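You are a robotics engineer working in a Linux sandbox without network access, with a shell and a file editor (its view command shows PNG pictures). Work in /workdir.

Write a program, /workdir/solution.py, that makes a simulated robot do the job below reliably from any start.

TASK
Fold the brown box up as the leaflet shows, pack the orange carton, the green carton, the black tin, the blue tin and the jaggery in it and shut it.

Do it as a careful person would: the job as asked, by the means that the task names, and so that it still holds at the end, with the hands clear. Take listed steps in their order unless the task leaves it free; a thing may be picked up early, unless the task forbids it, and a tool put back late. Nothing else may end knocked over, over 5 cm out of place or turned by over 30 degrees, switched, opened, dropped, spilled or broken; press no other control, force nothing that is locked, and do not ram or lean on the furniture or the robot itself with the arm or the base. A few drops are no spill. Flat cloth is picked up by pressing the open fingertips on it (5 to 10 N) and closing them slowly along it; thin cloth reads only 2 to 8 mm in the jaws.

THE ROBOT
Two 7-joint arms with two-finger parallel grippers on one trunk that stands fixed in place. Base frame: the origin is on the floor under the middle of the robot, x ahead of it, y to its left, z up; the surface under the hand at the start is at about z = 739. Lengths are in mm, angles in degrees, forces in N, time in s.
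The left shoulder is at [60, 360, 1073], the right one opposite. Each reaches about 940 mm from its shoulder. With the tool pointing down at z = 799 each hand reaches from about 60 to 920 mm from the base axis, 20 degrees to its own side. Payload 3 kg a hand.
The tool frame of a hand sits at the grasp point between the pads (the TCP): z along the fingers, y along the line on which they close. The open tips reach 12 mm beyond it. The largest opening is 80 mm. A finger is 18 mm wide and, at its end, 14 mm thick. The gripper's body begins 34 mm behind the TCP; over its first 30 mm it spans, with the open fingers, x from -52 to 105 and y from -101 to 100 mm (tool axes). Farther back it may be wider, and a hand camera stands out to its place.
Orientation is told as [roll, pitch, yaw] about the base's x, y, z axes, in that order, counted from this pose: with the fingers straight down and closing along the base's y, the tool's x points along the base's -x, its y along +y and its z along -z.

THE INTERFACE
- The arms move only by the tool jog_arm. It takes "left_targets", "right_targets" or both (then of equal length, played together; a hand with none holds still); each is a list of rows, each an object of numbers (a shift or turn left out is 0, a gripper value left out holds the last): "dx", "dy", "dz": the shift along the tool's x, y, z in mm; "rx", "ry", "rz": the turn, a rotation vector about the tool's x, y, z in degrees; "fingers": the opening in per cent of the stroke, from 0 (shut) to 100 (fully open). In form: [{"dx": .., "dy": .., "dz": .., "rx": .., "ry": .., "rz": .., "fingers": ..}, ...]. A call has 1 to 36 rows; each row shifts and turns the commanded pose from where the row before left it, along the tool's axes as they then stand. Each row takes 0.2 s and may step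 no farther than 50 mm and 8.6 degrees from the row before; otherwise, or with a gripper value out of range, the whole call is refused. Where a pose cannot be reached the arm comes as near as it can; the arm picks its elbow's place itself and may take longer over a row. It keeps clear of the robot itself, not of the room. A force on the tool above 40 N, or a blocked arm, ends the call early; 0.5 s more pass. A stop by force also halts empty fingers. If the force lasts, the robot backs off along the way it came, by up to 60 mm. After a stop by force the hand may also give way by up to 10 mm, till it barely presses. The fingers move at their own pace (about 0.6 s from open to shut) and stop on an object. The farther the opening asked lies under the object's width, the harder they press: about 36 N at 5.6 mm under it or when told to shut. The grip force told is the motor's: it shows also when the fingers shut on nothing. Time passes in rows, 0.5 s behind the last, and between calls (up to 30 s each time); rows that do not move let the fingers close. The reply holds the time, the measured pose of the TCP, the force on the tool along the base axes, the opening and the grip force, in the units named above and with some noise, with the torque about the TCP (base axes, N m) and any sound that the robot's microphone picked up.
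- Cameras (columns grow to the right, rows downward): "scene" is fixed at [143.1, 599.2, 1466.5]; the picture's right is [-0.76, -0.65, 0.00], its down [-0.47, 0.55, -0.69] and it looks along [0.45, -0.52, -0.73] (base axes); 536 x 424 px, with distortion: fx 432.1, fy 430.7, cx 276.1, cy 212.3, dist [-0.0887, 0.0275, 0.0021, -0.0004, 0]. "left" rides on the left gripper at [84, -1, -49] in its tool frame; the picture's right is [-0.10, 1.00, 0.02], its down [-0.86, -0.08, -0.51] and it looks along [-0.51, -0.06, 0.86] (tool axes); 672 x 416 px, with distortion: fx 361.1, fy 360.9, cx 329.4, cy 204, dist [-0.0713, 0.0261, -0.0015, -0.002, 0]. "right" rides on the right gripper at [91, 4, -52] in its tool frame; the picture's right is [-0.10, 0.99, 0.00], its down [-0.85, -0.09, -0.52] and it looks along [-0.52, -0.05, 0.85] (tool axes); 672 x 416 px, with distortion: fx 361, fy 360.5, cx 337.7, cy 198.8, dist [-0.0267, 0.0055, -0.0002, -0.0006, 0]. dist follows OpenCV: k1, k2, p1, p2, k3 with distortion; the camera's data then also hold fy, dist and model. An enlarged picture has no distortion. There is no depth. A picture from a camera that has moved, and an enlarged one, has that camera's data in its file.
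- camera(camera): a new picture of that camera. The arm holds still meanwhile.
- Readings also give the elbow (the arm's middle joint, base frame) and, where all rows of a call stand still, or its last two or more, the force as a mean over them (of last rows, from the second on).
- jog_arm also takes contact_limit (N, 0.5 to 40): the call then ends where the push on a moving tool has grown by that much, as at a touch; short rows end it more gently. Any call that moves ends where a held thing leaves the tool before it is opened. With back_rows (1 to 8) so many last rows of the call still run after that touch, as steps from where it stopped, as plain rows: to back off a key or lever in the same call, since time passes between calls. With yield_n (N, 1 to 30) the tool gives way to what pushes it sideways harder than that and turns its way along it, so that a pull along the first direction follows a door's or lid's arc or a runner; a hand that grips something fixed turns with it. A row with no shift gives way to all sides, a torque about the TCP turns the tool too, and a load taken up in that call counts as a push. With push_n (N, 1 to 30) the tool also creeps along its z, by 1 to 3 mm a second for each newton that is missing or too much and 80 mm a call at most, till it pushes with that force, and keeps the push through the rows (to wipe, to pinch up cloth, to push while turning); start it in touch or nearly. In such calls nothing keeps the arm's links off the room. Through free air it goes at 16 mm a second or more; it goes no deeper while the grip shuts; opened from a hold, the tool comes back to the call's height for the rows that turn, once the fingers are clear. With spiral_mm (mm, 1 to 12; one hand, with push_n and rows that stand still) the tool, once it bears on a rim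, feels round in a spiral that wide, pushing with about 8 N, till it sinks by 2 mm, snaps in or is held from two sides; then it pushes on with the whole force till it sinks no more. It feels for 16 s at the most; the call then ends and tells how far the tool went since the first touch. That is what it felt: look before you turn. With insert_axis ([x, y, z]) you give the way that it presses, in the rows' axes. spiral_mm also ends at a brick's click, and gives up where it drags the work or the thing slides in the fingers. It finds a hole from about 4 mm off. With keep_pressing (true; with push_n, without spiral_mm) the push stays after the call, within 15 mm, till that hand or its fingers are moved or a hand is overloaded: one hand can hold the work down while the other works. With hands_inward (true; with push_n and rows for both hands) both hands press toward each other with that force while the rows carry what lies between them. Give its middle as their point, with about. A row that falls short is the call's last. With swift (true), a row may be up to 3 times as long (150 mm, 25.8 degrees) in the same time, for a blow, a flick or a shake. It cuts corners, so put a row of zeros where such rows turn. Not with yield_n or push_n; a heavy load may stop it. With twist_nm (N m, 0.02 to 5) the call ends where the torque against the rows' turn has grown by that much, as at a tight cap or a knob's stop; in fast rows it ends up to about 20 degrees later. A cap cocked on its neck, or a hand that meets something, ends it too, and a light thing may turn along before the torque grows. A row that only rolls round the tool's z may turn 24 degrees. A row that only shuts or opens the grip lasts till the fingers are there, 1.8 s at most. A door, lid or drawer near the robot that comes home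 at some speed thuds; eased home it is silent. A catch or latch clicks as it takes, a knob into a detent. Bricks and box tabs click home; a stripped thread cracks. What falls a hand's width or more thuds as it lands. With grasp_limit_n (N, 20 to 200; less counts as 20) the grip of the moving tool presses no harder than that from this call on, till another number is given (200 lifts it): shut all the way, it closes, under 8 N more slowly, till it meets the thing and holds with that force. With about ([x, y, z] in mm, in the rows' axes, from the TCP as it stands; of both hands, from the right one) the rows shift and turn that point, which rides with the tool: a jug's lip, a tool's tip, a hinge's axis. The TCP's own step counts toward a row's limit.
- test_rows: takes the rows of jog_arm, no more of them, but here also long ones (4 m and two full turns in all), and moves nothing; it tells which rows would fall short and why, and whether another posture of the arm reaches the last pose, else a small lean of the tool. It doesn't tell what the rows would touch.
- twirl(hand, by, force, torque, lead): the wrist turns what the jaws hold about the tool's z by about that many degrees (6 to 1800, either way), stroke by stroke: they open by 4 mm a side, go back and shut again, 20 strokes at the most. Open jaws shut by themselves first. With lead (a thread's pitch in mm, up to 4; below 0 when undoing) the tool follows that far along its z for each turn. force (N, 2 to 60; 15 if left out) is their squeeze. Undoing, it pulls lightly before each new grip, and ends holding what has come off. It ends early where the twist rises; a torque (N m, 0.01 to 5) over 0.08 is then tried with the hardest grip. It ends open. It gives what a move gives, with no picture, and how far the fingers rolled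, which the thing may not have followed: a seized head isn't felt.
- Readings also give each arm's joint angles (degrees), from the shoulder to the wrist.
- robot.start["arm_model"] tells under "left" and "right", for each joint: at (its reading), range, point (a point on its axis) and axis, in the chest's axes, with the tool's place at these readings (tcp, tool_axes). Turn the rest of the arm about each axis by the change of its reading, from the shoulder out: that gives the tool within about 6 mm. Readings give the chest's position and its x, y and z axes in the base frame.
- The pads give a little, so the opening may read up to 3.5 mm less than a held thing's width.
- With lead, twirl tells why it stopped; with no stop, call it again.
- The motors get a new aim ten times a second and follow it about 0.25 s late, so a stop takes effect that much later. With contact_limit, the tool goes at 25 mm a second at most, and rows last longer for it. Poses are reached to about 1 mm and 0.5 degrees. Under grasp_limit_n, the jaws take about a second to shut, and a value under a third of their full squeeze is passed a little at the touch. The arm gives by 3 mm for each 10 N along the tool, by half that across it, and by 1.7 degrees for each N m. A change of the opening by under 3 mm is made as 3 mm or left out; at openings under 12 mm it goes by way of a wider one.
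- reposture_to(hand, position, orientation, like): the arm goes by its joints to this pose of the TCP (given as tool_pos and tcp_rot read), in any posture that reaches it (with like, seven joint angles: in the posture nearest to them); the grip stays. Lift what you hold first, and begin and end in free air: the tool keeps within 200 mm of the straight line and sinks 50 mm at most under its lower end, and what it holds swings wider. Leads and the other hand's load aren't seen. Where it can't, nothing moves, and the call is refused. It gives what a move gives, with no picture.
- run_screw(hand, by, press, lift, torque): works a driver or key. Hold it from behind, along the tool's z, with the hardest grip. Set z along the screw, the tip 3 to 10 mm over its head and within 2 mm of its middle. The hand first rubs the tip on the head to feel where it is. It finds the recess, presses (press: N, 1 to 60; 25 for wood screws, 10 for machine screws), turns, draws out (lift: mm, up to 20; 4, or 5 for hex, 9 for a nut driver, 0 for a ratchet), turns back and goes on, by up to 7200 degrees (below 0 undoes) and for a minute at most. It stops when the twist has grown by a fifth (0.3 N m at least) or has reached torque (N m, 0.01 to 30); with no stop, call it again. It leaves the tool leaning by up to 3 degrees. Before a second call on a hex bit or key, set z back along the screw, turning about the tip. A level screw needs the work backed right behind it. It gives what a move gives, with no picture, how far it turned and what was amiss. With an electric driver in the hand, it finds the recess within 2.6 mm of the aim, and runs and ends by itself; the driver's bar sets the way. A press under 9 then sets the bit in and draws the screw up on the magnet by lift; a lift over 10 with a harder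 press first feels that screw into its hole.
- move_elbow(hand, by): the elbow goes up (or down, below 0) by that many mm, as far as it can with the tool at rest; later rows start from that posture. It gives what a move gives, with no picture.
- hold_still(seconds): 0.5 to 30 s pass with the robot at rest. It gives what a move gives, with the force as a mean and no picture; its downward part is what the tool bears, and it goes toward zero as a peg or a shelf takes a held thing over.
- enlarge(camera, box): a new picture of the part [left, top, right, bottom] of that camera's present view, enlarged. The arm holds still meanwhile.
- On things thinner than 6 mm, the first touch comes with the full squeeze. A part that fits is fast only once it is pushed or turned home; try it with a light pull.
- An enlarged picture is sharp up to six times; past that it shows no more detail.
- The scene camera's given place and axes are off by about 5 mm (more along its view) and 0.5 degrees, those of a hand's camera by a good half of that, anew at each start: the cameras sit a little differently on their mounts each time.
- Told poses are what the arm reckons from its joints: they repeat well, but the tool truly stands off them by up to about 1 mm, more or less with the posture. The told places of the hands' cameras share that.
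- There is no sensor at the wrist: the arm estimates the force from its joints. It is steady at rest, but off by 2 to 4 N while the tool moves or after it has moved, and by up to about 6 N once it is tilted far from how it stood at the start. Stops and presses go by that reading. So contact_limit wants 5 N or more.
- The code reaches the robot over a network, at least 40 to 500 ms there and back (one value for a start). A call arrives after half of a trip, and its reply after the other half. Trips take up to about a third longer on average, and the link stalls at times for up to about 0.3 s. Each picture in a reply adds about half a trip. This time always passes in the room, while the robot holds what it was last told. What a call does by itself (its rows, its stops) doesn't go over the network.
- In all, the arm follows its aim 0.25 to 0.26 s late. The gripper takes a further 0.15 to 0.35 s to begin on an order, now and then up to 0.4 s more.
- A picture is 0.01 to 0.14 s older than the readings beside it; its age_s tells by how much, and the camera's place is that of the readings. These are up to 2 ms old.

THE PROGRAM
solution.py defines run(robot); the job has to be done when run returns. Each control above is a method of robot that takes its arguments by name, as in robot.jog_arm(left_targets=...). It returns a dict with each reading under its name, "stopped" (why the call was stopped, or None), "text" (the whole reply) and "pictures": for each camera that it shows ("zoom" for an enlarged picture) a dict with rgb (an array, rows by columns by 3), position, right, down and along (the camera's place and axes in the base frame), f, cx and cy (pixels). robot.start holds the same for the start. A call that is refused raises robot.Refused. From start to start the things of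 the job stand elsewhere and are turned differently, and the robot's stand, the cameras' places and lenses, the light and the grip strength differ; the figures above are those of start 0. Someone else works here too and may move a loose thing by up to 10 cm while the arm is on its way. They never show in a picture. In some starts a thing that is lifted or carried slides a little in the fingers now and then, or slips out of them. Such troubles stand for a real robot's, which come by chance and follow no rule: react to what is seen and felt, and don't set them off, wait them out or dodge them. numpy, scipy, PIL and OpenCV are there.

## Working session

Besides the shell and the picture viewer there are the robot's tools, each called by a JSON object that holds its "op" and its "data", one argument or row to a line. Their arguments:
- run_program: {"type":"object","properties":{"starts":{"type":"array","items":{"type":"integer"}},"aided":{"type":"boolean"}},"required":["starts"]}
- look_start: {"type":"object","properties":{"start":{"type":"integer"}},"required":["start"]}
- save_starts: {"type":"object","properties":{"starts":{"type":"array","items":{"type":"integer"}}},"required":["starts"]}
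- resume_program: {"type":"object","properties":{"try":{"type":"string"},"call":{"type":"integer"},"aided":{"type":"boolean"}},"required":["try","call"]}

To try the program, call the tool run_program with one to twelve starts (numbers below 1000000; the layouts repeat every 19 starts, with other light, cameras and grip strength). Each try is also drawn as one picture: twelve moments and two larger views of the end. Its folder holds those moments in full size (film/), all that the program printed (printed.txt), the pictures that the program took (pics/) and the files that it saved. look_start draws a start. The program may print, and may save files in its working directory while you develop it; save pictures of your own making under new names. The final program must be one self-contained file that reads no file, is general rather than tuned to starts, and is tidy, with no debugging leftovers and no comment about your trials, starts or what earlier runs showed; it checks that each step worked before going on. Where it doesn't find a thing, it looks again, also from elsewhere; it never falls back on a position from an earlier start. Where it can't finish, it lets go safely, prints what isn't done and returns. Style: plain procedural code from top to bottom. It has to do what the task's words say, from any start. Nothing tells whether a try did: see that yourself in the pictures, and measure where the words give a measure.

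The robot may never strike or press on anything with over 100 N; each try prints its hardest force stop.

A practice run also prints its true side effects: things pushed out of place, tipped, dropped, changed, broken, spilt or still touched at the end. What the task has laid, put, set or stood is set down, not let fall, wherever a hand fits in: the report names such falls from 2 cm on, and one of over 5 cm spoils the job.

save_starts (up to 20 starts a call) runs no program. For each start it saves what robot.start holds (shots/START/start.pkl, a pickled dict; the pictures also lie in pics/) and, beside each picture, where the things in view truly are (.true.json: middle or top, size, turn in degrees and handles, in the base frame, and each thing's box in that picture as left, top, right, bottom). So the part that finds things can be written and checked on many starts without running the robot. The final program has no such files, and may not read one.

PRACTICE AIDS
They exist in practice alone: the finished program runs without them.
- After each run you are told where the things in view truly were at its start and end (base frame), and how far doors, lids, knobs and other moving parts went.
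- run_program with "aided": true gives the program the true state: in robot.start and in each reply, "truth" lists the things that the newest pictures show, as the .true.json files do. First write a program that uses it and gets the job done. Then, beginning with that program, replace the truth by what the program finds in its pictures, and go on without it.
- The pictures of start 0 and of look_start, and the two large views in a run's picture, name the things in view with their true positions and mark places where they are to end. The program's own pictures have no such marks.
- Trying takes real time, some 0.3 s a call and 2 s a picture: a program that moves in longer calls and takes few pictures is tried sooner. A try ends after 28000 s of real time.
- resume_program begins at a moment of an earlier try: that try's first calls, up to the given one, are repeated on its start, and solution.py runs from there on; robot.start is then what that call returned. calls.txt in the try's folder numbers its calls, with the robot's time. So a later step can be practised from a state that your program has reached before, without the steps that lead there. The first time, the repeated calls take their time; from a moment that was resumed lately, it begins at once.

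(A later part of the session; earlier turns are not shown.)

```bash
cd /workdir; cat src/a_motion.py
```

```text
"""Folds the mailer box in the leaflet's order, packs the five things into it and shuts it.

Places are in mm in the box's frame: the origin lies on the table under the middle of the box's floor,
x points to its right side, y toward the lid, z up. s is -1 for the left and +1 for the right hand or side.
A pose is (position, axes, opening); an opening of None leaves the fingers as they are.
"""
import contextlib
import functools
import re

import cv2
import numpy as np
from scipy import ndimage
from scipy.optimize import least_squares
from scipy.spatial.distance import cdist
from scipy.spatial.transform import Rotation

LEFT, MIDDLE, RIGHT = -1, 0, 1
HAND = {LEFT: 'left', RIGHT: 'right'}
FRONT, BACK = -1, 1
END = {FRONT: 'front', BACK: 'back'}
DOWN = np.diag([-1.0, 1.0, -1.0])
TIP = 12.2                                          # the fingertips' reach beyond the TCP
UPRIGHT_POSTURE = {LEFT: [-93, 28, 85, 142, -42, 44, -56], RIGHT: [-19, 20, 51, 128, -23, 42, -52]}  # joint angles that keep the elbows apart
LEVEL_POSTURE = [20, 55, -15, 95, 100, 100, 75]     # joint angles for a hand that points across the box
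LOOKOUTS = np.array([(140, 50, 280), (190, 20, 380), (220, 100, 310)])   # where the hands stand to look at the box

SETTING_TIME = 8                                    # how long a crease is held bent, so that it takes a set
LID_SLOPE = 55                                      # how steep the lid stands while its wings are bent

STAND_FRONT = 210                                   # how far the robot's own stand reaches ahead
MAP_MIDDLE, MAP_CELLS, MAP_PITCH = (600, 130), 100, 5
WORKING_PLACE, WORKING_LEEWAY = (475, 160, -76), (55, 50, 7)    # x, y and turn at which both arms reach all of the box
RIGHT_HALF = np.array([620, -220])                  # the middle of the table before the right arm
HANDS_ROOM = np.array([(168, -60, 0), (168, 0, 0), (168, 70, 0), (155, -140, 0), (155, 140, 0), (-180, 325, 0), (70, 320, 0)])

# Usual sizes, and the girth at some heights over the foot.
CARTON = dict(round=False, length=70.5, width=42.5, girths={0: 1, 20: 1})
TIN = dict(round=True, length=44, width=44, girths={0: 1, 20: 1})
LUMP = dict(round=True, length=52.5, width=52.5, girths={0: 1, 12: 1, 20: 0.73})
# Colours against the card's, as shade, red over green and blue over green, with their spreads.
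THINGS = {'orange carton': dict(CARTON, tint=(-0.22, 0.36, -0.5), spread=(0.35, 0.11, 0.45)),
          'green carton': dict(CARTON, tint=(-0.32, -0.7, -0.27), spread=(0.35, 0.22, 0.22)),
          'black tin': dict(TIN, tint=(-0.9, -0.13, 0.2), spread=(0.4, 0.07, 0.17)),
          'blue tin': dict(TIN, tint=(-0.27, -0.65, 0.84), spread=(0.35, 0.27, 0.22)),
          'jaggery': dict(LUMP, tint=(-0.68, 0.07, 0.13), spread=(0.28, 0.07, 0.13), side=MIDDLE)}
IN_SHADOW = np.array([2, 1, 1])                     # how much wider the spreads are inside the box
ON_BOARD, ELSEWHERE = 8, 3                          # heights on which a thing lies
FAINT_MATCH, CLEAR_MATCH = 0.3, 0.45

PLACE = ('x', 'y', 'yaw')
# How the panels stand that the front's tabs lock.
LOCKED = {'front wall': 90, 'wall top': 83, 'inner wall': 96, 'left front ear': 90, 'right front ear': 90}
DIRECTIONS = 12
FAINT_EDGE = 0.012

state = {'mounts': {s: np.zeros(6) for s in HAND}, 'settled': ['z']}


# ---------------------------------------------------------------- geometry

def vec(*values):
    return np.array(values, float)


def sind(angle):
    return np.sin(np.radians(angle))


def cosd(angle):
    return np.cos(np.radians(angle))


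def turn(axis, angle):
    return cv2.Rodrigues(vec(*axis) * np.radians(angle))[0]


def rx(angle):
    return turn((1, 0, 0), angle)


def ry(angle):
    return turn((0, 1, 0), angle)


def rz(angle):
    return turn((0, 0, 1), angle)


def ramp(first, last, step):
    return np.linspace(first, last, int(np.ceil(abs(last - first) / step)) + 1)


def at(place, axes, point=(0, 0, 0), opening=None):
    """The pose that puts a point of the tool at a place."""
    return vec(*place) - axes @ vec(*point), axes, opening


def about(pivot, rotation, pose):
    return vec(*pivot) + rotation @ (pose[0] - vec(*pivot)), rotation @ pose[1], pose[2]


def shifted(pose, x=0, y=0, z=0):
    return pose[0] + vec(x, y, z), pose[1], pose[2]


def with_opening(pose, opening):
    return pose[0], pose[1], opening


def outward(s, lean=0):
    """Axes of a hand that points down and closes along y, with its camera and its lean to side s."""
    return ry(s * lean) @ rz(90 + 90 * s) @ DOWN


def on_face(angle, radius):
    """Along and across the flat card: a point on the outer face of a panel that is bent by angle."""
    return radius * cosd(angle) + 1.5 * sind(angle), radius * sind(angle) - 1.5 * cosd(angle)


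def shoulder(s):
    return vec(60, -360 * s)


def to_base(pose):
    return state['origin'] + rz(state['yaw']) @ pose[0], rz(state['yaw']) @ pose[1], pose[2]


def to_box(pose):
    return rz(-state['yaw']) @ (pose[0] - state['origin']), rz(-state['yaw']) @ pose[1], pose[2]


# ---------------------------------------------------------------- motion

def require(condition, trouble):
    if not condition:
        raise RuntimeError(trouble)


def call(control, **arguments):
    try:
        reply = getattr(state['robot'], control)(**arguments)
    except state['robot'].Refused as refusal:
        raise RuntimeError(f'{control} was refused: {refusal}') from refusal
    if 'left_tool_pos' in reply:
        state['reply'] = reply
    state['clicks'] += sum(line.count('click') for line in reply['text'].split('\n') if line.startswith('heard'))
    return reply


def reading(s, name):
    return np.array(state['reply'][HAND[s] + '_' + name], float)


def measured(s):
    axes = Rotation.from_euler('xyz', reading(s, 'tcp_rot'), degrees=True).as_matrix() @ DOWN
    return to_box((reading(s, 'tool_pos'), axes, None))


def aim(s):
    return to_box(state['aim'][s])


def cut_up(ways, step, swing):
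    """Cuts the ways of the hands into equally many short steps."""
    steps, now = {s: [] for s in ways}, {s: aim(s) for s in ways}
    for k in range(max(map(len, ways.values()))):
        goal = {s: way[min(k, len(way) - 1)] for s, way in ways.items()}
        shift = {s: goal[s][0] - now[s][0] for s in ways}
        spin = {s: Rotation.from_matrix(now[s][1].T @ goal[s][1]).as_rotvec(degrees=True) for s in ways}
        count = 1 + int(max(max(np.linalg.norm(shift[s]) / step, np.linalg.norm(spin[s]) / swing) for s in ways) * 0.999)
        for s in ways:
            steps[s] += [(now[s][0] + shift[s] * part, now[s][1] @ turn(spin[s], part), goal[s][2])
                         for part in np.arange(1, count + 1) / count]
        now = goal
    return steps


def as_rows(start, steps):
    rows = []
    for (place, axes, _), (next_place, next_axes, opening) in zip([start] + steps, steps):
        change = np.r_[axes.T @ (next_place - place), Rotation.from_matrix(axes.T @ next_axes).as_rotvec(degrees=True)]
        rows.append(dict(zip(('dx', 'dy', 'dz', 'rx', 'ry', 'rz'), change.tolist())))
        if opening is not None:
            rows[-1]['fingers'] = float(np.clip(opening / 0.8, 0, 100))
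    return rows


def move_hands(ways, step=40, swing=8, rewind=1, **options):
    """Moves the hands along their ways. Returns False where a touch that was asked for, or a lost load, ended the move.

    Where card slips from between the fingers, the hands take up their ways again rewind steps earlier.
    """
    ways = {s: way if isinstance(way, list) else [way] for s, way in ways.items()}
    for _ in range(30):
        ways = cut_up(ways, step, swing)
        count = max(map(len, ways.values()))
        reply = call('jog_arm', **{HAND[s] + '_targets': as_rows(aim(s), ways[s][:36]) for s in ways}, **options)
        short = re.findall(r'(\w+) hand out of reach.*row (\d+).*short by ([\d.]+) mm and ([\d.]+) deg', reply['text'])
        done = min(int(short[0][1]) if short else 36, count)
        for s in ways:
            state['aim'][s] = to_base(ways[s][done - 1])
        for hand, _, distance, angle in short:
            s = LEFT if hand == 'left' else RIGHT
            state['aim'][s] = to_base(measured(s))
            require(float(distance) < 15 and float(angle) < 12, 'a pose is out of reach')
        if reply['stopped']:
            # A stop makes both hands give way, so the hand at rest is sent back to its place too.
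            for s in HAND:
                ways.setdefault(s, [with_opening(aim(s), None)] * count)
                state['aim'][s] = to_base(measured(s))
            slipped = 'left the tool' in reply['stopped']
            require(slipped or 'contact_limit' in options, reply['stopped'])
            if rewind is None or not slipped:
                return False
            done = min(int(re.search(r'row (\d+)', reply['stopped'] + ' row 36').group(1)), done)
            done, rewind = max(0, done - rewind), rewind // 2
        if done == count:
            return True
        ways = {s: way[done:] for s, way in ways.items()}
    raise RuntimeError('a move keeps being cut short')


def move(s, way, **options):
    return move_hands({s: way}, **options)


def set_fingers(s, opening, **options):
    move(s, with_opening(aim(s), opening), **options)
    return float(reading(s, 'opening'))


def wait(seconds):
    call('hold_still', seconds=seconds)


def repose(s, pose, posture):
    """Takes the arm by its joints to a pose in free air. Where it finds no way, it tries from higher up and partly turned."""
    place, axes, _ = to_base(pose)
    angles = Rotation.from_matrix(axes @ DOWN).as_euler('xyz', degrees=True)
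    for _ in range(4):
        with contextlib.suppress(RuntimeError):
            call('reposture_to', hand=HAND[s], position=place.tolist(), orientation=angles.tolist(), like=posture)
            state['aim'][s] = to_base(pose)
            return
        spin = Rotation.from_matrix(pose[1] @ aim(s)[1].T).as_rotvec(degrees=True)
        move(s, shifted(about(aim(s)[0], turn(spin, 0.4), aim(s)), z=25))
    raise RuntimeError('the arm finds no way into its posture')


def raised(pose, height):
    return shifted(pose, z=max(0, height - pose[0][2]))


def reach(s, pose, height=110):
    """Goes up, across at a safe height and slowly down to a pose."""
    move(s, [raised(with_opening(aim(s), None), height), raised(pose, height)])
    move(s, pose, step=15)


def take_posture(s, posture=None):
    """Takes a hand beside the box, pointing down, and swings its elbow outward."""
    beside = to_box((vec(520, state['origin'][1] - s * 240, state['origin'][2] + 170), rz(-80) @ outward(s), 80))
    move(s, (beside[0], aim(s)[1], 80) if aim(s)[1][2, 2] > -0.5 else beside)
    repose(s, beside, posture or UPRIGHT_POSTURE[s])


def withdraw(s):
    """Lifts a hand out of the work and takes it to where its camera overlooks the box."""
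    here = with_opening(aim(s), None)
    if here[0][2] < 270:
        move(s, [shifted(here, z=10), shifted(here, z=25), raised(shifted(here, z=25), 130)])
        take_posture(s)
        move(s, [raised(aim(s), 240), (LOOKOUTS[0] * (s, 1, 1), outward(s), 80)])


def let_go():
    """Sets down what is held and draws both hands back out of the work, the one that pinches the card last."""
    for s in sorted(HAND, key=lambda s: -reading(s, 'opening')):
        opening = reading(s, 'opening')
        state['aim'][s] = to_base(measured(s))
        if opening > 30 and reading(s, 'finger_force') > 8:
            move(s, shifted(aim(s), z=15 - aim(s)[0][2]), step=5, rewind=None, contact_limit=8)
        place, axes, _ = aim(s)
        if opening > 1:
            set_fingers(s, opening + 25 if axes[2, 2] < -0.8 else 80, grasp_limit_n=200)
        if place[2] < 270:
            move(s, (place - 110 * axes[:, 2], axes, None), step=8)


def attempt(action, *arguments):
    """Runs an action and lets go where it goes wrong. Either way, the caller looks what has come of it."""
    try:
        action(*arguments)
    except RuntimeError:
        let_go()
```

```bash
cd /workdir; cat src/b_vision.py src/h_run.py
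```

```text
# ---------------------------------------------------------------- pictures

def ridges(energy, across, along):
    """How strongly a line runs through each pixel, for each of DIRECTIONS directions."""
    y, x = np.mgrid[-9:10, -9:10]
    maps = []
    for angle in np.arange(DIRECTIONS) * 180 / DIRECTIONS:
        side = (y * cosd(angle) - x * sind(angle)) / across
        bell = np.exp(-(side ** 2 + ((x * cosd(angle) + y * sind(angle)) / along) ** 2) / 2)
        kernel = bell * ((side ** 2 * bell).sum() / bell.sum() - side ** 2)
        maps.append(cv2.filter2D(energy, -1, kernel / kernel[kernel > 0].sum()))
    return np.maximum(maps, 0)


def direction_of(tangents):
    return np.rint(np.arctan2(tangents[..., 1], tangents[..., 0]) / np.pi * DIRECTIONS).astype(int) % DIRECTIONS


def edge_energy(rgb):
    shades = cv2.GaussianBlur(np.log(rgb + 25), (0, 0), 0.6)
    slopes = cv2.Sobel(shades, -1, 1, 0) ** 2 + cv2.Sobel(shades, -1, 0, 1) ** 2
    return np.nan_to_num(np.sqrt(slopes.mean(axis=2)) / 8)


def as_view(s, picture):
    """A hand camera's picture with its edges marked, and with the hand's own fingers blanked out."""
    view = dict(picture, hand=s, rgb=np.full(np.shape(picture['rgb']), np.nan, np.float32))
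    view['rgb'][1:-1, 1:-1] = picture['rgb'][1:-1, 1:-1]
    place, axes, _ = to_base(measured(s))
    for k in (-1, 1):
        finger = [(x, k * (reading(s, 'opening') / 2 + y), z) for x in (-11, 11) for y, z in ((-3, 14), (18, 14), (-3, -25), (34, -25))]
        cv2.fillConvexPoly(view['rgb'], cv2.convexHull(project(view, place + finger @ axes.T).astype(np.int32)), (np.nan,) * 3)
    view['energy'] = edge_energy(view['rgb'])
    view['ridges'] = ridges(view['energy'], 1.8, 4)
    view['rgb'] = cv2.GaussianBlur(view['rgb'], (9, 9), 0.8)
    return view


def look_from(poses, **options):
    move_hands(poses, **options)
    return [as_view(s, call('camera', camera=HAND[s])['pictures'][HAND[s]]) for s in poses]


def camera_pose(view):
    """The camera's place and axes, corrected for how it truly sits on its mount."""
    error = state['mounts'][view['hand']]
    axes = np.array([view['right'], view['down'], view['along']], float).T
    return view['position'] + axes @ error[:3], axes @ turn(error[3:], 1)


def project(view, points):
    """Columns and rows of points in the base frame; far outside the picture for what lies beside or behind the camera."""
    eye, axes = camera_pose(view)
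    local = (points - eye) @ axes
    x, y = (local[..., k] / np.maximum(local[..., 2], 1) for k in (0, 1))
    k1, k2, p1, p2, k3 = view.get('dist', np.zeros(5))
    r2 = np.minimum(x * x + y * y, 2)
    stretch = 1 + r2 * (k1 + r2 * (k2 + r2 * k3))
    return np.stack([view['cx'] + view['f'] * (x * stretch + 2 * p1 * x * y + p2 * (r2 + 2 * x * x)),
                     view['cy'] + view.get('fy', view['f']) * (y * stretch + 2 * p2 * x * y + p1 * (r2 + 2 * y * y))], axis=-1)


def in_picture(view, pixels):
    columns, rows = np.moveaxis(np.clip(pixels, 0, np.subtract(view['energy'].shape[::-1], 1)).astype(int), -1, 0)
    return np.isfinite(view['rgb'][rows, columns, 0])


def level_grid(middle, z, cells, pitch):
    """Points of a level square in the base frame; its columns run along x and its rows along y."""
    rows, columns = np.mgrid[-cells:cells + 1, -cells:cells + 1] * pitch
    return np.stack([middle[0] + columns, middle[1] + rows, np.full(rows.shape, z)], axis=-1)


def from_above(view, image, grid, outside=0):
    pixels = np.clip(project(view, grid), -100, 5000).astype(np.float32)
    return cv2.remap(image, pixels, None, cv2.INTER_LINEAR, borderValue=(outside,) * 3)


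def certainty(ridge):
    return ridge ** 2 / (ridge ** 2 + FAINT_EDGE ** 2)


def line_scores(maps, offsets, tangents, rim):
    """For each cell of ridge maps, less a rim, how well an outline matches that is laid about that cell."""
    size = len(maps[0]) - 2 * rim
    score = np.zeros((size, size), np.float32)
    for (column, row, _), direction in zip(np.rint(offsets).astype(int) + rim, direction_of(tangents)):
        score += maps[direction, row:row + size, column:column + size]
    return score


def edge_profiles(view, points, tangents, offsets):
    """The pixels of an edge's points, the picture's directions across it and the ridge at some offsets across it."""
    pixels = project(view, points)
    along = project(view, points + tangents) - pixels
    across = along[:, ::-1] * (-1, 1) / (np.linalg.norm(along, axis=1, keepdims=True) + 1e-9)
    spots = pixels[:, None] + across[:, None] * np.asarray(offsets)[:, None]
    layers = np.broadcast_to(direction_of(along)[:, None], spots.shape[:2])
    return pixels, across, ndimage.map_coordinates(view['ridges'], [layers, spots[..., 1], spots[..., 0]], order=1)


# ---------------------------------------------------------------- the box's shape

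def cut_pattern():
    """Each panel's parent and its outline on the flat blank, which begins and ends on its crease."""
    def mirrored(*half):
        return list(half) + [(-x, y) for x, y in half[::-1]]

    panels = {'floor': (None, mirrored((91.5, -79), (91.5, 79))),
              'front wall': ('floor', mirrored((93, -79), (93, -128.8))),
              'wall top': ('front wall', mirrored((90, -128.8), (90, -135.3))),
              'inner wall': ('wall top', mirrored((88.5, -135.3), (88.5, -183.6), (68, -183.6), (68, -186.5), (33.5, -186.5), (33.5, -183.6))),
              'back wall': ('floor', mirrored((91.3, 79), (91.3, 129.2))),
              'lid': ('back wall', mirrored((87, 129.2), (87, 277.3))),
              'lid flap': ('lid', mirrored((81, 277.3), (69.7, 318.5)))}
    wing = np.array([(87, 137), (94, 138), (103, 143.5), (111.5, 152), (120, 165), (128, 182.5), (128, 255), (87, 271)])
    ear = np.array([(94.5, 75.8), (94.5, 135), (129.7, 135), (139.4, 116), (139.4, 75.8)])
    for s, side in HAND.items():
        panels[side + ' side'] = 'floor', np.array([(91.5, -75.8), (141.7, -75.8), (141.7, 75.8), (91.5, 75.8)]) * (s, 1)
        panels[side + ' front ear'] = side + ' side', ear * (s, -1)
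        panels[side + ' back ear'] = side + ' side', ear * (s, 1)
        panels[side + ' lid wing'] = 'lid', wing * (s, 1)
    return {name: (parent, np.array([(x, y, 1.5) for x, y in outline])) for name, (parent, outline) in panels.items()}


def chart_cell(points):
    """Where points of the flat blank lie in its chart of half millimetres."""
    return np.clip(np.rint(points[..., :2] * 2 + 400), 0, 1099).astype(np.int32)


@functools.cache
def box_model():
    """The panels with their creases, a chart that tells the panel at each point, and points along all edges."""
    panels, chart, edges = [], np.full((1100, 1100), 255, np.uint8), []
    for index, (name, (parent, outline)) in enumerate(cut_pattern().items()):
        cv2.fillPoly(chart, [chart_cell(outline)], index)
        sense = np.sign(cv2.contourArea(outline[:, :2].astype(np.float32), oriented=True))
        for k, (first, last) in enumerate(zip(np.roll(outline, 1, axis=0), outline)):
            length = np.linalg.norm(last - first)
            tangent, count = sense * (last - first) / length, int(length / 9)
            if k == 0:
                panels.append((name, parent, first, tangent))
            edges += [(index, k == 0, first + (last - first) * (n + 0.5) / count, tangent) for n in range(count)]
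    owner, crease, points, tangents = map(np.array, zip(*edges))
    beyond = chart_cell(points + np.cross(tangents, (0, 0, 0.8)))
    used = (owner > 0) & (crease | (chart[beyond[:, 1], beyond[:, 0]] == 255))
    return panels, chart, owner[used], crease[used], points[used], tangents[used]


def panel_frames(box):
    """The turn and the shift that take each panel from the flat blank to its place in the base frame."""
    frames = {None: (rz(box['yaw']), vec(box['x'], box['y'], box['z']))}
    for name, parent, pivot, axis in box_model()[0]:
        axes = frames[parent][0] @ turn(axis, box.get(name, 0))
        frames[name] = axes, frames[parent][1] + (frames[parent][0] - axes) @ pivot
    return map(np.array, zip(*list(frames.values())[1:]))


def box_edges(box, views):
    """For each view, the points and the directions of the box's edges as its camera sees them."""
    panels, _, owner, crease, flat, tangents = box_model()
    axes, shifts = panel_frames(box)
    half = vec(*[box.get(panel[0], 0) for panel in panels])[owner, None] / 2
    points = np.einsum('nij,nj->ni', axes[owner], flat) + shifts[owner]
    tangents, normals = np.einsum('nij,nj->ni', axes[owner], tangents), axes[owner, :, 2]
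    outwards = np.cross(tangents, normals)
    for view in views:
        rays = camera_pose(view)[0] - points
        near_face = np.sign((rays * normals).sum(axis=1)) * ((rays * outwards).sum(axis=1) < 0)
        yield points + 1.5 * np.where(crease[:, None], sind(half) * outwards - cosd(half) * normals, near_face[:, None] * normals), tangents


def showing(box, view, points):
    """Which of the edges' points are neither hidden by a panel nor on a crease too flat to show."""
    panels, chart, owner, crease = box_model()[:4]
    axes, shifts = panel_frames(box)
    starts = (points - shifts[:, None]) @ axes
    rays = (camera_pose(view)[0] - points) @ axes
    part = (1.5 - starts[..., 2]) / (rays[..., 2] + 1e-9)
    cells = chart_cell(starts + part[..., None] * rays)
    hidden = (part > 0.001) & (part < 1) & (chart[cells[..., 1], cells[..., 0]] == np.arange(len(panels))[:, None])
    bent = vec(*[box.get(panel[0], 0) for panel in panels])[owner] > 40
    return in_picture(view, project(view, points)) & ~hidden.any(axis=0) & (bent | ~crease)


def sightings(box, views):
    """For each view, the pixels of the edge points that should show, and how surely each is there in the picture."""
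    for view, (points, tangents) in zip(views, box_edges(box, views)):
        seen = showing(box, view, points)
        pixels, _, profiles = edge_profiles(view, points[seen], tangents[seen], (-1.5, 0, 1.5))
        yield pixels, certainty((profiles * (0.6, 1, 0.6)).max(axis=1))


def edge_marks(box, views):
    return np.concatenate([marks for _, marks in sightings(box, views)])


def merit(box, views):
    """How much of the pictures a box explains. Edges that fall together in a picture count once."""
    return sum(((marks - 0.35) / np.exp(-cdist(pixels, pixels, 'sqeuclidean') / 60).sum(axis=1)).sum()
               for pixels, marks in sightings(box, views))


def search_box(box, views, span, swing):
    """The place within span and the turn within swing at which the box's level edges match the pictures best."""
    pitch, rim = 2.5, 140
    cells = int(span / pitch)
    home = vec(box['x'], box['y'], box['z'])
    samples = []
    for view, (points, tangents) in zip(views, box_edges(box, views)):
        seen = (showing(box, view, points) | ~in_picture(view, project(view, points))) & (np.abs(tangents[:, 2]) < 0.4)
        levels = np.rint((points[:, 2] - home[2] - 2) / 8)
        for level in np.unique(levels[seen]):
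            chosen = seen & (levels == level)
            if chosen.sum() > 5:
                grid = level_grid(home, points[chosen, 2].mean(), cells + rim, pitch)
                maps = certainty(ridges(from_above(view, cv2.GaussianBlur(view['energy'], (0, 0), 1), grid), 1.4, 3))
                samples.append((maps, (points[chosen] - home) / pitch, tangents[chosen]))
    best = -1, box
    for angle in ramp(-swing, swing, 1):
        score = sum(line_scores(maps, offsets @ rz(angle).T, tangents @ rz(angle).T, rim) for maps, offsets, tangents in samples)
        _, top, _, (column, row) = cv2.minMaxLoc(score)
        if top > best[0]:
            best = top, dict(box, x=home[0] + (column - cells) * pitch, y=home[1] + (row - cells) * pitch, yaw=box['yaw'] + angle)
    return best[1]


def fit_box(box, views, free, spans=(5, 3, 2), cameras=()):
    """Draws the box's edges onto those in the pictures by its free values, and by the named cameras' mounts."""
    def unpack(values):
        state['mounts'].update(zip(cameras, values[len(free):].reshape(-1, 6)))
        return dict(box, **dict(zip(free, values)))

    def misses(values):
        edges = box_edges(unpack(values), views)
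        gaps = np.concatenate([((project(view, points[seen]) - targets) * pull).sum(axis=1)
                               for view, (points, _), (seen, targets, pull) in zip(views, edges, matches)])
        return np.r_[span / 2 * np.arctan(2 * gaps / span), (values - usual) / leeway]

    values = np.concatenate([[box[name] for name in free]] + [state['mounts'][s] for s in cameras])
    usual = np.r_[values[:len(free)], np.zeros(6 * len(cameras))]
    leeway = np.r_[np.full(len(free), 6), (8, 8, 8, 1, 1, 1) * len(cameras)]
    for span in spans:
        offsets, matches, guess = ramp(-span, span, 0.25), [], unpack(values)
        for view, (points, tangents) in zip(views, box_edges(guess, views)):
            seen = showing(guess, view, points)
            pixels, across, profiles = edge_profiles(view, points[seen], tangents[seen], offsets)
            peaks = profiles.max(axis=1, keepdims=True)
            crests = np.maximum(profiles - 0.7 * peaks, 1e-9)
            weights = certainty(peaks) * (peaks > profiles[:, [0, -1]].max(axis=1, keepdims=True))
            matches.append((seen, pixels + across * (crests @ offsets / crests.sum(axis=1))[:, None], across * weights))
        values = least_squares(misses, values, x_scale=leeway, max_nfev=6).x
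    return unpack(values)


# ---------------------------------------------------------------- the job

def achieve(wanted, action, *arguments):
    """Repeats an action until its panels stand as wanted."""
    for _ in range(3):
        attempt(action, *arguments)
        amiss = survey(wanted)
        if not amiss:
            return
    raise RuntimeError('the ' + ' and the '.join(amiss) + ' will not stay in place')


def fold_box():
    achieve({'right side': (7, 12, 100)}, crease_right_side)
    achieve({'right side': (7, 16, 100), 'left side': (7, 17, 100)}, crease_left_side)
    for s in (RIGHT, LEFT):
        achieve({HAND[s] + ' side': (80, 91, 105), HAND[s] + ' front ear': (-50, -28, 100), HAND[s] + ' back ear': (-50, -28, 100)}, fold_side, s)
    for s in (LEFT, RIGHT):
        achieve({HAND[s] + ' side': (70, 84, 105), HAND[s] + ' front ear': (78, 92, 110)}, fold_ear, s, FRONT)
    achieve({'front wall': (8, 19, 100)}, crease_front)
    achieve({'front wall': (84, 90, 96), 'wall top': (0, 85, 180), 'inner wall': (0, 95, 180)}, fold_front)
    state['box'].update(LOCKED)
    state['settled'] += LOCKED
    for s in (RIGHT, LEFT):
        achieve({HAND[s] + ' back ear': (80, 95, 110)}, fold_ear, s, BACK)
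    achieve({'back wall': (20, 42, 75), 'left lid wing': (50, 94, 120), 'right lid wing': (15, 94, 120), 'lid flap': (30, 49, 120)}, fold_lid)
    square_wings()


def shut_box():
    survey({'back wall': (20, 42, 75), 'lid': (-20, 0, 20)})
    for _ in range(3):
        attempt(tuck_lid if lid_gape() > 12 else press_lid)
        if looks_shut():
            push_from_edge()
            return
    raise RuntimeError('the lid will not stay shut')


def run(robot):
    state.update(robot=robot, reply=robot.start, clicks=0)
    adopt(dict(x=520, y=150, z=739, yaw=0))
    state['aim'] = {s: to_base(measured(s)) for s in HAND}
    stages = {'laying out': lay_out_blank, 'folding': fold_box, 'packing': pack, 'shutting': shut_box}
    try:
        for name in list(stages):
            stages[name]()
            del stages[name]
        print('The box is folded, packed and shut.')
    except RuntimeError as trouble:
        print(f"Not done: {', '.join(stages)} ({trouble}).")
        with contextlib.suppress(RuntimeError):
            let_go()
```

```bash
cd /workdir; cat src/e_tray.py src/d_place.py
```

```text
# ---------------------------------------------------------------- folding the tray

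def heel(s, x, y, z, lean, opening=60):
    """The outer edge of the fingertips at a place on side s."""
    return at((s * x, y, z), outward(s, lean), (9, 0, TIP), opening)


def toe(s, x, y, z, lean, up=0):
    """The inner flank of the fingers, so far up from their tips, at a place on side s."""
    return at((s * x, y, z), outward(s, lean), (-9, 0, TIP - up), 60)


def hold_down(s, x, y, lean=15):
    reach(s, heel(s, x, y, 12, lean, 75))
    move(s, heel(s, x, y, -2.5, lean, 75), step=2)


def crease_right_side():
    """Holds the right side down and lifts the blank by its left edge, so that the right side stays a little raised."""
    def edge(angle, radius, z=0):
        return at((91.5 - radius * cosd(angle), 15, z + radius * sind(angle)), ry(-2.5) @ rz(90) @ DOWN, (0, 35, TIP), 70)

    hold_down(RIGHT, 118, 15)
    reach(LEFT, edge(0, 243, 15))
    move(LEFT, [edge(0, 243, 5), edge(0, 239), edge(0, 234), edge(0, 227)], step=2)
    move(LEFT, [edge(angle, 227) for angle in ramp(1, 36, 1)])
    wait(5)
    move(LEFT, [edge(angle, 227) for angle in ramp(35, 10, 2)] + [edge(10, 245)])


def crease_left_side():
    """Holds the left side down and lifts the blank by its raised right edge."""
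    def edge(angle):
        return toe(RIGHT, 228 * cosd(angle) - 91.5, 15, 228 * sind(angle), min(4.5 + 2.4 * angle, 34 - 0.4 * angle), min(5 + angle, 12))

    hold_down(LEFT, 118, 15)
    reach(RIGHT, heel(RIGHT, 168, 15, 1.5, 12))
    move(RIGHT, [edge(angle) for angle in (3, 4, 6, 8, *ramp(10, 50, 4))], step=12)
    wait(5)
    move(RIGHT, [edge(angle) for angle in ramp(50, 10, 4)] + [heel(RIGHT, 180, 15, 36, 20)])
    withdraw(LEFT)


def fold_side(s):
    """Bends a side well past upright, so that it springs back to upright."""
    def push(angle):
        up = min(13, 6.5 + angle / 10)
        radius, up, lead = (50.2, up, 2) if angle < 65 else (50.2 - up, 0, 0)
        x, z = on_face(angle, radius)
        return toe(s, 91.5 + x - lead, 0, 1.5 + z, np.interp(angle, (15, 35, 90, 140), (12, 25, 25, 15)), up)

    hold_down(-s, 45, 10 - 10 * s)
    reach(s, heel(s, 168, 0, 1.5, 12))
    move(s, [push(angle) for angle in ramp(15, 160, 5)], step=8)
    wait(SETTING_TIME)
    move(s, [push(angle) for angle in ramp(160, 70, 10)] + [heel(s, 150, 0, 40, 20)])


def fold_ear(s, end):
    """Sweeps an ear inward with shut fingers."""
    corners = np.array([(x, k * y, z) for x in (-9, 9) for k in (-1, 1) for y, z in ((14, TIP), (19, -10))])

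    def push(angle):
        along, normal = vec(-s * sind(angle), end * cosd(angle), 0), vec(s * cosd(angle), end * sind(angle), 0)
        lean = np.interp(angle, (-30, 20, 60, 120), (14 * (hand == s), 14, 14, 0))
        axes = ry(s * lean) @ rx(np.interp(angle, (0, 60, 90, 120), (0, 10, 10, 0)) * (end < 0)) @ outward(hand)
        body = corners @ axes.T
        place = (vec(s * 91.5, end * 75.8, np.interp(angle, (0, 90, 130), (7, 8, 12)) - body[:, 2].min())
                 + (np.interp(angle, (20, 90), (52, 42)) - TIP * axes[:, 2] @ along) * along + (1.5 - (body @ normal).min()) * normal)
        return place, axes, 0

    first, last = min(state['box'][f'{HAND[s]} {END[end]} ear'], 0) - 20, 156 + end
    hand = s if end > 0 or np.linalg.norm(state['origin'][:2] - shoulder(LEFT)) > 470 and state['origin'][0] > 505 else RIGHT
    if hand == RIGHT:
        hold_down(LEFT, 108, 200)
    else:
        take_side(-43 * end, 16, 5 * (end > 0))
    move(hand, (vec(hand * 100, end * 130, 130), outward(hand), 0))
    reach(hand, push(first), 72)
    move(hand, [push(angle) for angle in ramp(first, last, 7)])
    wait(SETTING_TIME)
    move(hand, [push(angle) for angle in ramp(last, 70, 12)] + [shifted(push(70), z=55), shifted(push(70), x=90 * (hand != s), z=60)])
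    withdraw(hand)
    if hand == LEFT:
        set_fingers(RIGHT, 40)


def side_grip(y, z, roll, pitch=0, opening=0):
    """The right hand on the right side wall, with the box tipped forward by pitch."""
    return about((0, -80, 0.5), rx(pitch), at((91.5, y, z), rx(roll) @ rz(-90) @ DOWN, (0, 0, TIP), opening))


def take_side(*grip):
    reach(RIGHT, raised(side_grip(*grip, opening=40), 28))
    move(RIGHT, side_grip(*grip, opening=40), step=1.5)
    require(set_fingers(RIGHT, 0) > 1, 'the side wall is not between the fingers')


def crease_front():
    """Tips the box forward over the front crease, well away from the table's edge, so that the front wall stays a little raised."""
    grip = (-42, 9, 0)
    tipping = [shifted(side_grip(*grip, pitch), y=max(0, 50 - inside_edge(0, -80))) for pitch in ramp(0, 42, 6)]
    take_side(*grip)
    move(RIGHT, tipping, step=8)
    wait(5)
    move(RIGHT, tipping[::-1] + [side_grip(*grip)], step=8)
    set_fingers(RIGHT, 40)


def raise_front():
    """Lifts the front wall upright and bends its upper half inward."""
    def push(y, z, roll, up=0):
        return at((53, y, z), rx(roll) @ outward(RIGHT), (0, 25, TIP - up), 50)

    def lift(angle):
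        radius = np.interp(angle, (40, 70), (103, 106))
        return push(-79 - radius * cosd(angle) - 1.5 * sind(angle), radius * sind(angle),
                    np.interp(angle, (50, 90), (18, 5)), np.clip((radius * sind(angle) - 6) / 0.95, 0, 15))

    def bend(angle):
        return push(-80.5 + 38 * sind(angle), 52 + 36 * cosd(angle), 5)

    reach(RIGHT, push(-205, 6, 18))
    move(RIGHT, [lift(angle) for angle in ramp(10, 90, 4)] + [bend(angle) for angle in ramp(10, 90, 10)], step=8)
    wait(3)
    move(RIGHT, [bend(angle) for angle in ramp(80, 30, 10)] + [push(-110, 80, 5), push(-125, 75, 5), push(-125, 115, 5)])


def spanning(x, front, rear):
    """The right hand with the tips of its pads at two places, each given by y and z."""
    y, z = vec(*rear) - front
    opening = np.hypot(y, z)
    return at((x, *rear), rx(np.degrees(np.arctan2(z, y))) @ outward(RIGHT), (0, -opening / 2, TIP), opening)


def roll_front():
    """Rolls the inner wall down over the ears and presses its tabs into their slots."""
    def roll(angle):
        y, z = on_face(angle, np.interp(angle, (0, 66), (32, 46)))
        return spanning(51, (-81.5, min(36, 51.3 - z)), (y - 72.5, 51.3 - z))

    def draw(y):
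        z = np.interp(y, (-62, -56), (14.5, 10.5))
        return spanning(51, (-87, z), (y, z))

    def astride(z, opening):
        return at((51, -81, z), outward(RIGHT), (0, 0, TIP), opening)

    approach = [spanning(51, (y - 40, z - 19), (y, z)) for y, z in ((-150, 62), (-110, 63), (-80, 64), (-60, 63), (-42, 57))]
    state['clicks'] = 0
    reach(RIGHT, approach[0], 125)
    move(RIGHT, approach + [roll(angle) for angle in ramp(0, 66, 4)], step=5)
    # Squeezed from both sides the wall cannot ride up on its tabs, so the inner finger alone draws it over the floor.
    move(RIGHT, [draw(y) for y in ramp(-56, -75, 0.6)])
    for _ in range(4):
        set_fingers(RIGHT, 0, grasp_limit_n=20)
        move(RIGHT, astride(2.5, 0), step=1.5)
        set_fingers(RIGHT, 16, grasp_limit_n=200)
        move(RIGHT, astride(15, 16), step=1.5)
        if state['clicks'] >= 2:
            break
    move(RIGHT, astride(50, 60), step=4)
    require(state['clicks'] >= 2, 'the tabs did not click home')


def fold_front():
    hold_down(LEFT, 45, 100, 18)
    if state['box'].get('wall top', 0) + state['box'].get('inner wall', 0) < 35:
        raise_front()
    roll_front()


# ---------------------------------------------------------------- finding the box

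def adopt(box):
    state.update(box=box, origin=vec(box['x'], box['y'], box['z']), yaw=(box['yaw'] + 240) % 360 - 240)


def post(x, y, height, heading):
    """A hand that points down with shut fingers, at a place of the base frame and a height over the table."""
    return to_box((vec(x, y, state['origin'][2] + height), rz(heading) @ DOWN, 0))


def look_at_blank(height=250):
    x, y = np.clip(to_base((vec(0, 60, 0), DOWN, None))[0][:2], (470, 100), (600, 240))
    return look_from({s: post(x, y - 165 * s, height, 90 * s) for s in HAND})


def touch_blank():
    """The table's height, by a touch on the blank's floor."""
    x, y, _ = to_base((vec(0, 50, 0), DOWN, None))[0]
    move(RIGHT, post(450, -250, 300, 0))
    reach(LEFT, post(x, y, 30, -90))
    require(not move(LEFT, post(x, y, -5, -90), step=3, contact_limit=7), 'the blank is not under the hand')
    height = reading(LEFT, 'tool_pos')[2] - TIP - 3.3
    move(LEFT, post(x, y, 150, -90))
    return height


def find_blank():
    """Finds the flat blank, and from its known shape the table's height and how the cameras sit."""
    for shift in (0, 50, -40):
        state['mounts'] = {s: np.zeros(6) for s in HAND}
        views = look_from({s: post(430 + shift, 175 - 155 * s, 310, 0) for s in HAND})
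        views += look_from({s: post(520 + shift, 110 - 240 * s, 450, 90 * s) for s in HAND})
        box = fit_box(search_box(state['box'], views, 280, 180), views, PLACE + ('z',), (14, 9, 5, 3, 2), HAND)
        if edge_marks(box, views).mean() > 0.7:
            adopt(box)
            views += look_at_blank()
            adopt(fit_box(box, views, PLACE + ('z',), (9, 5, 3, 2), HAND))
            if min(edge_marks(state['box'], [view]).mean() for view in views) > 0.6:
                adopt(fit_box(dict(state['box'], z=touch_blank()), views, PLACE, (5, 3, 2, 2), HAND))
                floor = level_grid(state['origin'], state['origin'][2], 12, 5)
                state['card'] = np.nanmedian([tint_of(from_above(view, view['rgb'], floor, np.nan))
                                              for view in views if view['hand'] == RIGHT], axis=(0, 1, 2))
                return views
    raise RuntimeError('the flat box is not to be found')


def read_box(guesses, views, wanted):
    """The box as the pictures show it, starting from some guesses. The wanted panels may stand at any angle up to their most."""
    def best(boxes):
        return max(boxes, key=lambda box: merit(box, views))

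    def refined(box):
        box = fit_box(box, views, PLACE, (14, 9, 5))
        for name, (_, _, most) in wanted.items():
            box[name] = max(range(-45, most, 3), key=lambda angle: merit({**box, name: angle}, views) - 0.04 * abs(angle - box.get(name, 0)))
        return fit_box(box, views, [name for name in box if name not in state['settled']], (9, 5, 3, 2))

    box = best(map(refined, guesses))
    if edge_marks(box, views).mean() < 0.85:
        box = best([box] + [refined(search_box(guess, views, 120, 40)) for guess in guesses])
    return box


def survey(wanted):
    """Takes the hands clear and sees how the box lies, in doubt from several places.

    Returns the panels that do not stand as wanted, each between a least and a most angle about a usual one.
    """
    for s in (RIGHT, LEFT):
        withdraw(s)
    views, expected = [], {name: usual for name, (_, usual, _) in wanted.items()}
    for lookout in LOOKOUTS:
        views += look_from({s: (lookout * (s, 1, 1), outward(s), 80) for s in HAND})
        box = read_box([dict(state['box'], **expected), state['box']], views, wanted)
        amiss = [name for name, (least, _, most) in wanted.items() if not least <= box[name] <= most]
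        clear = edge_marks(box, views).mean() > 0.62
        if clear and not amiss:
            break
    require(clear, 'the box is not to be made out')
    adopt(box)
    return amiss


# ---------------------------------------------------------------- the working place

def map_table(views):
    """The room to the nearest thing at each cell of the table's map, and the table's near edge as a point and its inward direction."""
    def step(axis, span, weights):
        return np.abs(np.ma.median(np.roll(plans, span, axis) - np.roll(plans, -span, axis), axis=0).filled(0)) @ weights

    grid = level_grid(MAP_MIDDLE, state['origin'][2], MAP_CELLS, MAP_PITCH)
    cells = chart_cell((grid - state['origin']) @ rz(state['yaw']))
    off_blank = MAP_PITCH * ndimage.distance_transform_edt(box_model()[1][cells[..., 1], cells[..., 0]] == 255)
    plans = np.ma.masked_invalid([tint_of(from_above(view, view['rgb'], grid, np.nan)) for view in views])
    plans[:, (off_blank < 8) | (grid[..., 0] < STAND_FRONT + 15)] = np.ma.masked

    # The wood's grain changes the colour only narrowly, the table's edge does so widely too.
    contrast = np.minimum(step(2, 1, (0.5, 1, 1)), step(2, 3, (0.5, 1, 1)))
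    lines = [(vec(x, state['origin'][1], 0), rz(angle)) for x in ramp(STAND_FRONT, state['origin'][0] - 30, 3) for angle in ramp(-30, 30, 0.6)]
    along = ramp(-450, 450, 10)[:, None]
    place, axes = max(lines, key=lambda line: np.clip(map_value(contrast, line[0] + along * line[1][:, 1]), 0.1, 0.4).sum())

    steps = np.hypot(step(1, 1, (1, 0.2, 0.2)), step(2, 1, (1, 0.2, 0.2)))
    parts, _ = ndimage.label((steps > 0.22) & ((grid - place) @ axes[:, 0] > 20), np.ones((3, 3)))
    outlines = 1.0 * (parts > 0) * (np.bincount(parts.ravel())[parts] > 20)
    behind = np.max([map_value(outlines, state['origin'] + part * (grid - state['origin'])) for part in ramp(0.1, 1, 0.008)], axis=0)
    taken = (ndimage.grey_closing(behind, 7) > 0.5) | (grid[..., 0] < STAND_FRONT - 20)
    return MAP_PITCH * (ndimage.distance_transform_edt(~taken) - ndimage.distance_transform_edt(taken)), (place, axes[:, 0])


def map_value(chart, points):
    columns, rows = np.moveaxis((points[..., :2] - MAP_MIDDLE) / MAP_PITCH + MAP_CELLS, -1, 0)
    return ndimage.map_coordinates(chart, [rows, columns], order=1, mode='nearest')


def inside_edge(x, y):
    """How far a place of the box's frame lies inside the table's near edge."""
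    return (to_base(at((x, y, 0), DOWN))[0] - state['edge'][0]) @ state['edge'][1]


def plan_slide(room, edge):
    """A way for the blank to its working place, as rows of x, y and turn, that keeps it on the table and off other things."""
    def placed(way, points):
        return np.array([points @ rz(yaw).T + (x, y, 0) for x, y, yaw in way])

    def faults(values):
        way = values.reshape(-1, 3)
        inside = (placed(way, vec((0, -72, 0), (0, 60, 0))) - edge[0]) @ edge[1]
        stretch = {s: np.linalg.norm(way[-1, :2] - shoulder(s)) for s in HAND}
        off = (way[-1] - WORKING_PLACE + (0, 0, np.interp(stretch[RIGHT], (670, 750), (0, 8)))) / WORKING_LEEWAY
        return np.r_[0.15 * (np.diff(np.vstack([start, way]), axis=0) * (1, 1, 4)).ravel(),
                     0.5 * np.maximum(28 - map_value(room, placed(way, outline)).min(axis=1), 0),
                     np.maximum((30, 60) - inside, 0).ravel(),
                     np.maximum(14 - map_value(room, placed(way[-1:], HANDS_ROOM)), 0).ravel(),
                     0.3 * max(70 - inside[-1, 0], 0), 0.6 * max(425 - stretch[LEFT], 0), 0.5 * max(stretch[RIGHT] - 700, 0),
                     10 * off, 15 * off ** 3]

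    start, outline = vec(*state['origin'][:2], state['yaw']), box_model()[4]
    return least_squares(faults, np.linspace(start, WORKING_PLACE, 13)[1:].ravel(), max_nfev=60).x.reshape(-1, 3)


def drag_blank(way):
    """Sets two fingertips into the slots of the floor and draws the blank along a way, as far as the wrist turns."""
    side = 1 if state['yaw'] < -5 else -1
    way = [(x, y, yaw) for x, y, yaw in way if side > 0 or yaw > -28]
    place, axes, opening = at((0, -72.35, -4), rx(-30 * side) @ rz(90 * side) @ DOWN, (-9, 0, TIP), 72)
    move(RIGHT, post(450, -250, 300, 60))
    reach(LEFT, (place + (0, 0, 12), axes, opening))
    move(LEFT, (place, axes, opening), step=2)
    move(LEFT, [to_box((vec(x, y, state['origin'][2]) + rz(yaw) @ place, rz(yaw) @ axes, opening)) for x, y, yaw in way], step=7, swing=2)
    move(LEFT, [shifted(aim(LEFT), z=10), shifted(aim(LEFT), z=130)])
    adopt(dict(state['box'], **dict(zip(PLACE, way[-1]))))


def lay_out_blank():
    """Finds the blank and slides it to where both hands reach all of it."""
    room, state['edge'] = map_table(find_blank())
    goals = []
    for tolerance in range(7, 15):
        before, way = state['box'], plan_slide(room, state['edge'])
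        goals.append(way[-1])
        if any(np.abs((goal - (*state['origin'][:2], state['yaw'])) * (1, 1, 3)).max() < tolerance for goal in goals):
            survey({})
            return
        attempt(drag_blank, way)
        views = look_at_blank()
        box = read_box([before, state['box']], views, {})
        if edge_marks(box, views).mean() > 0.7:
            adopt(box)
        else:
            find_blank()
    raise RuntimeError('the blank does not slide')
```

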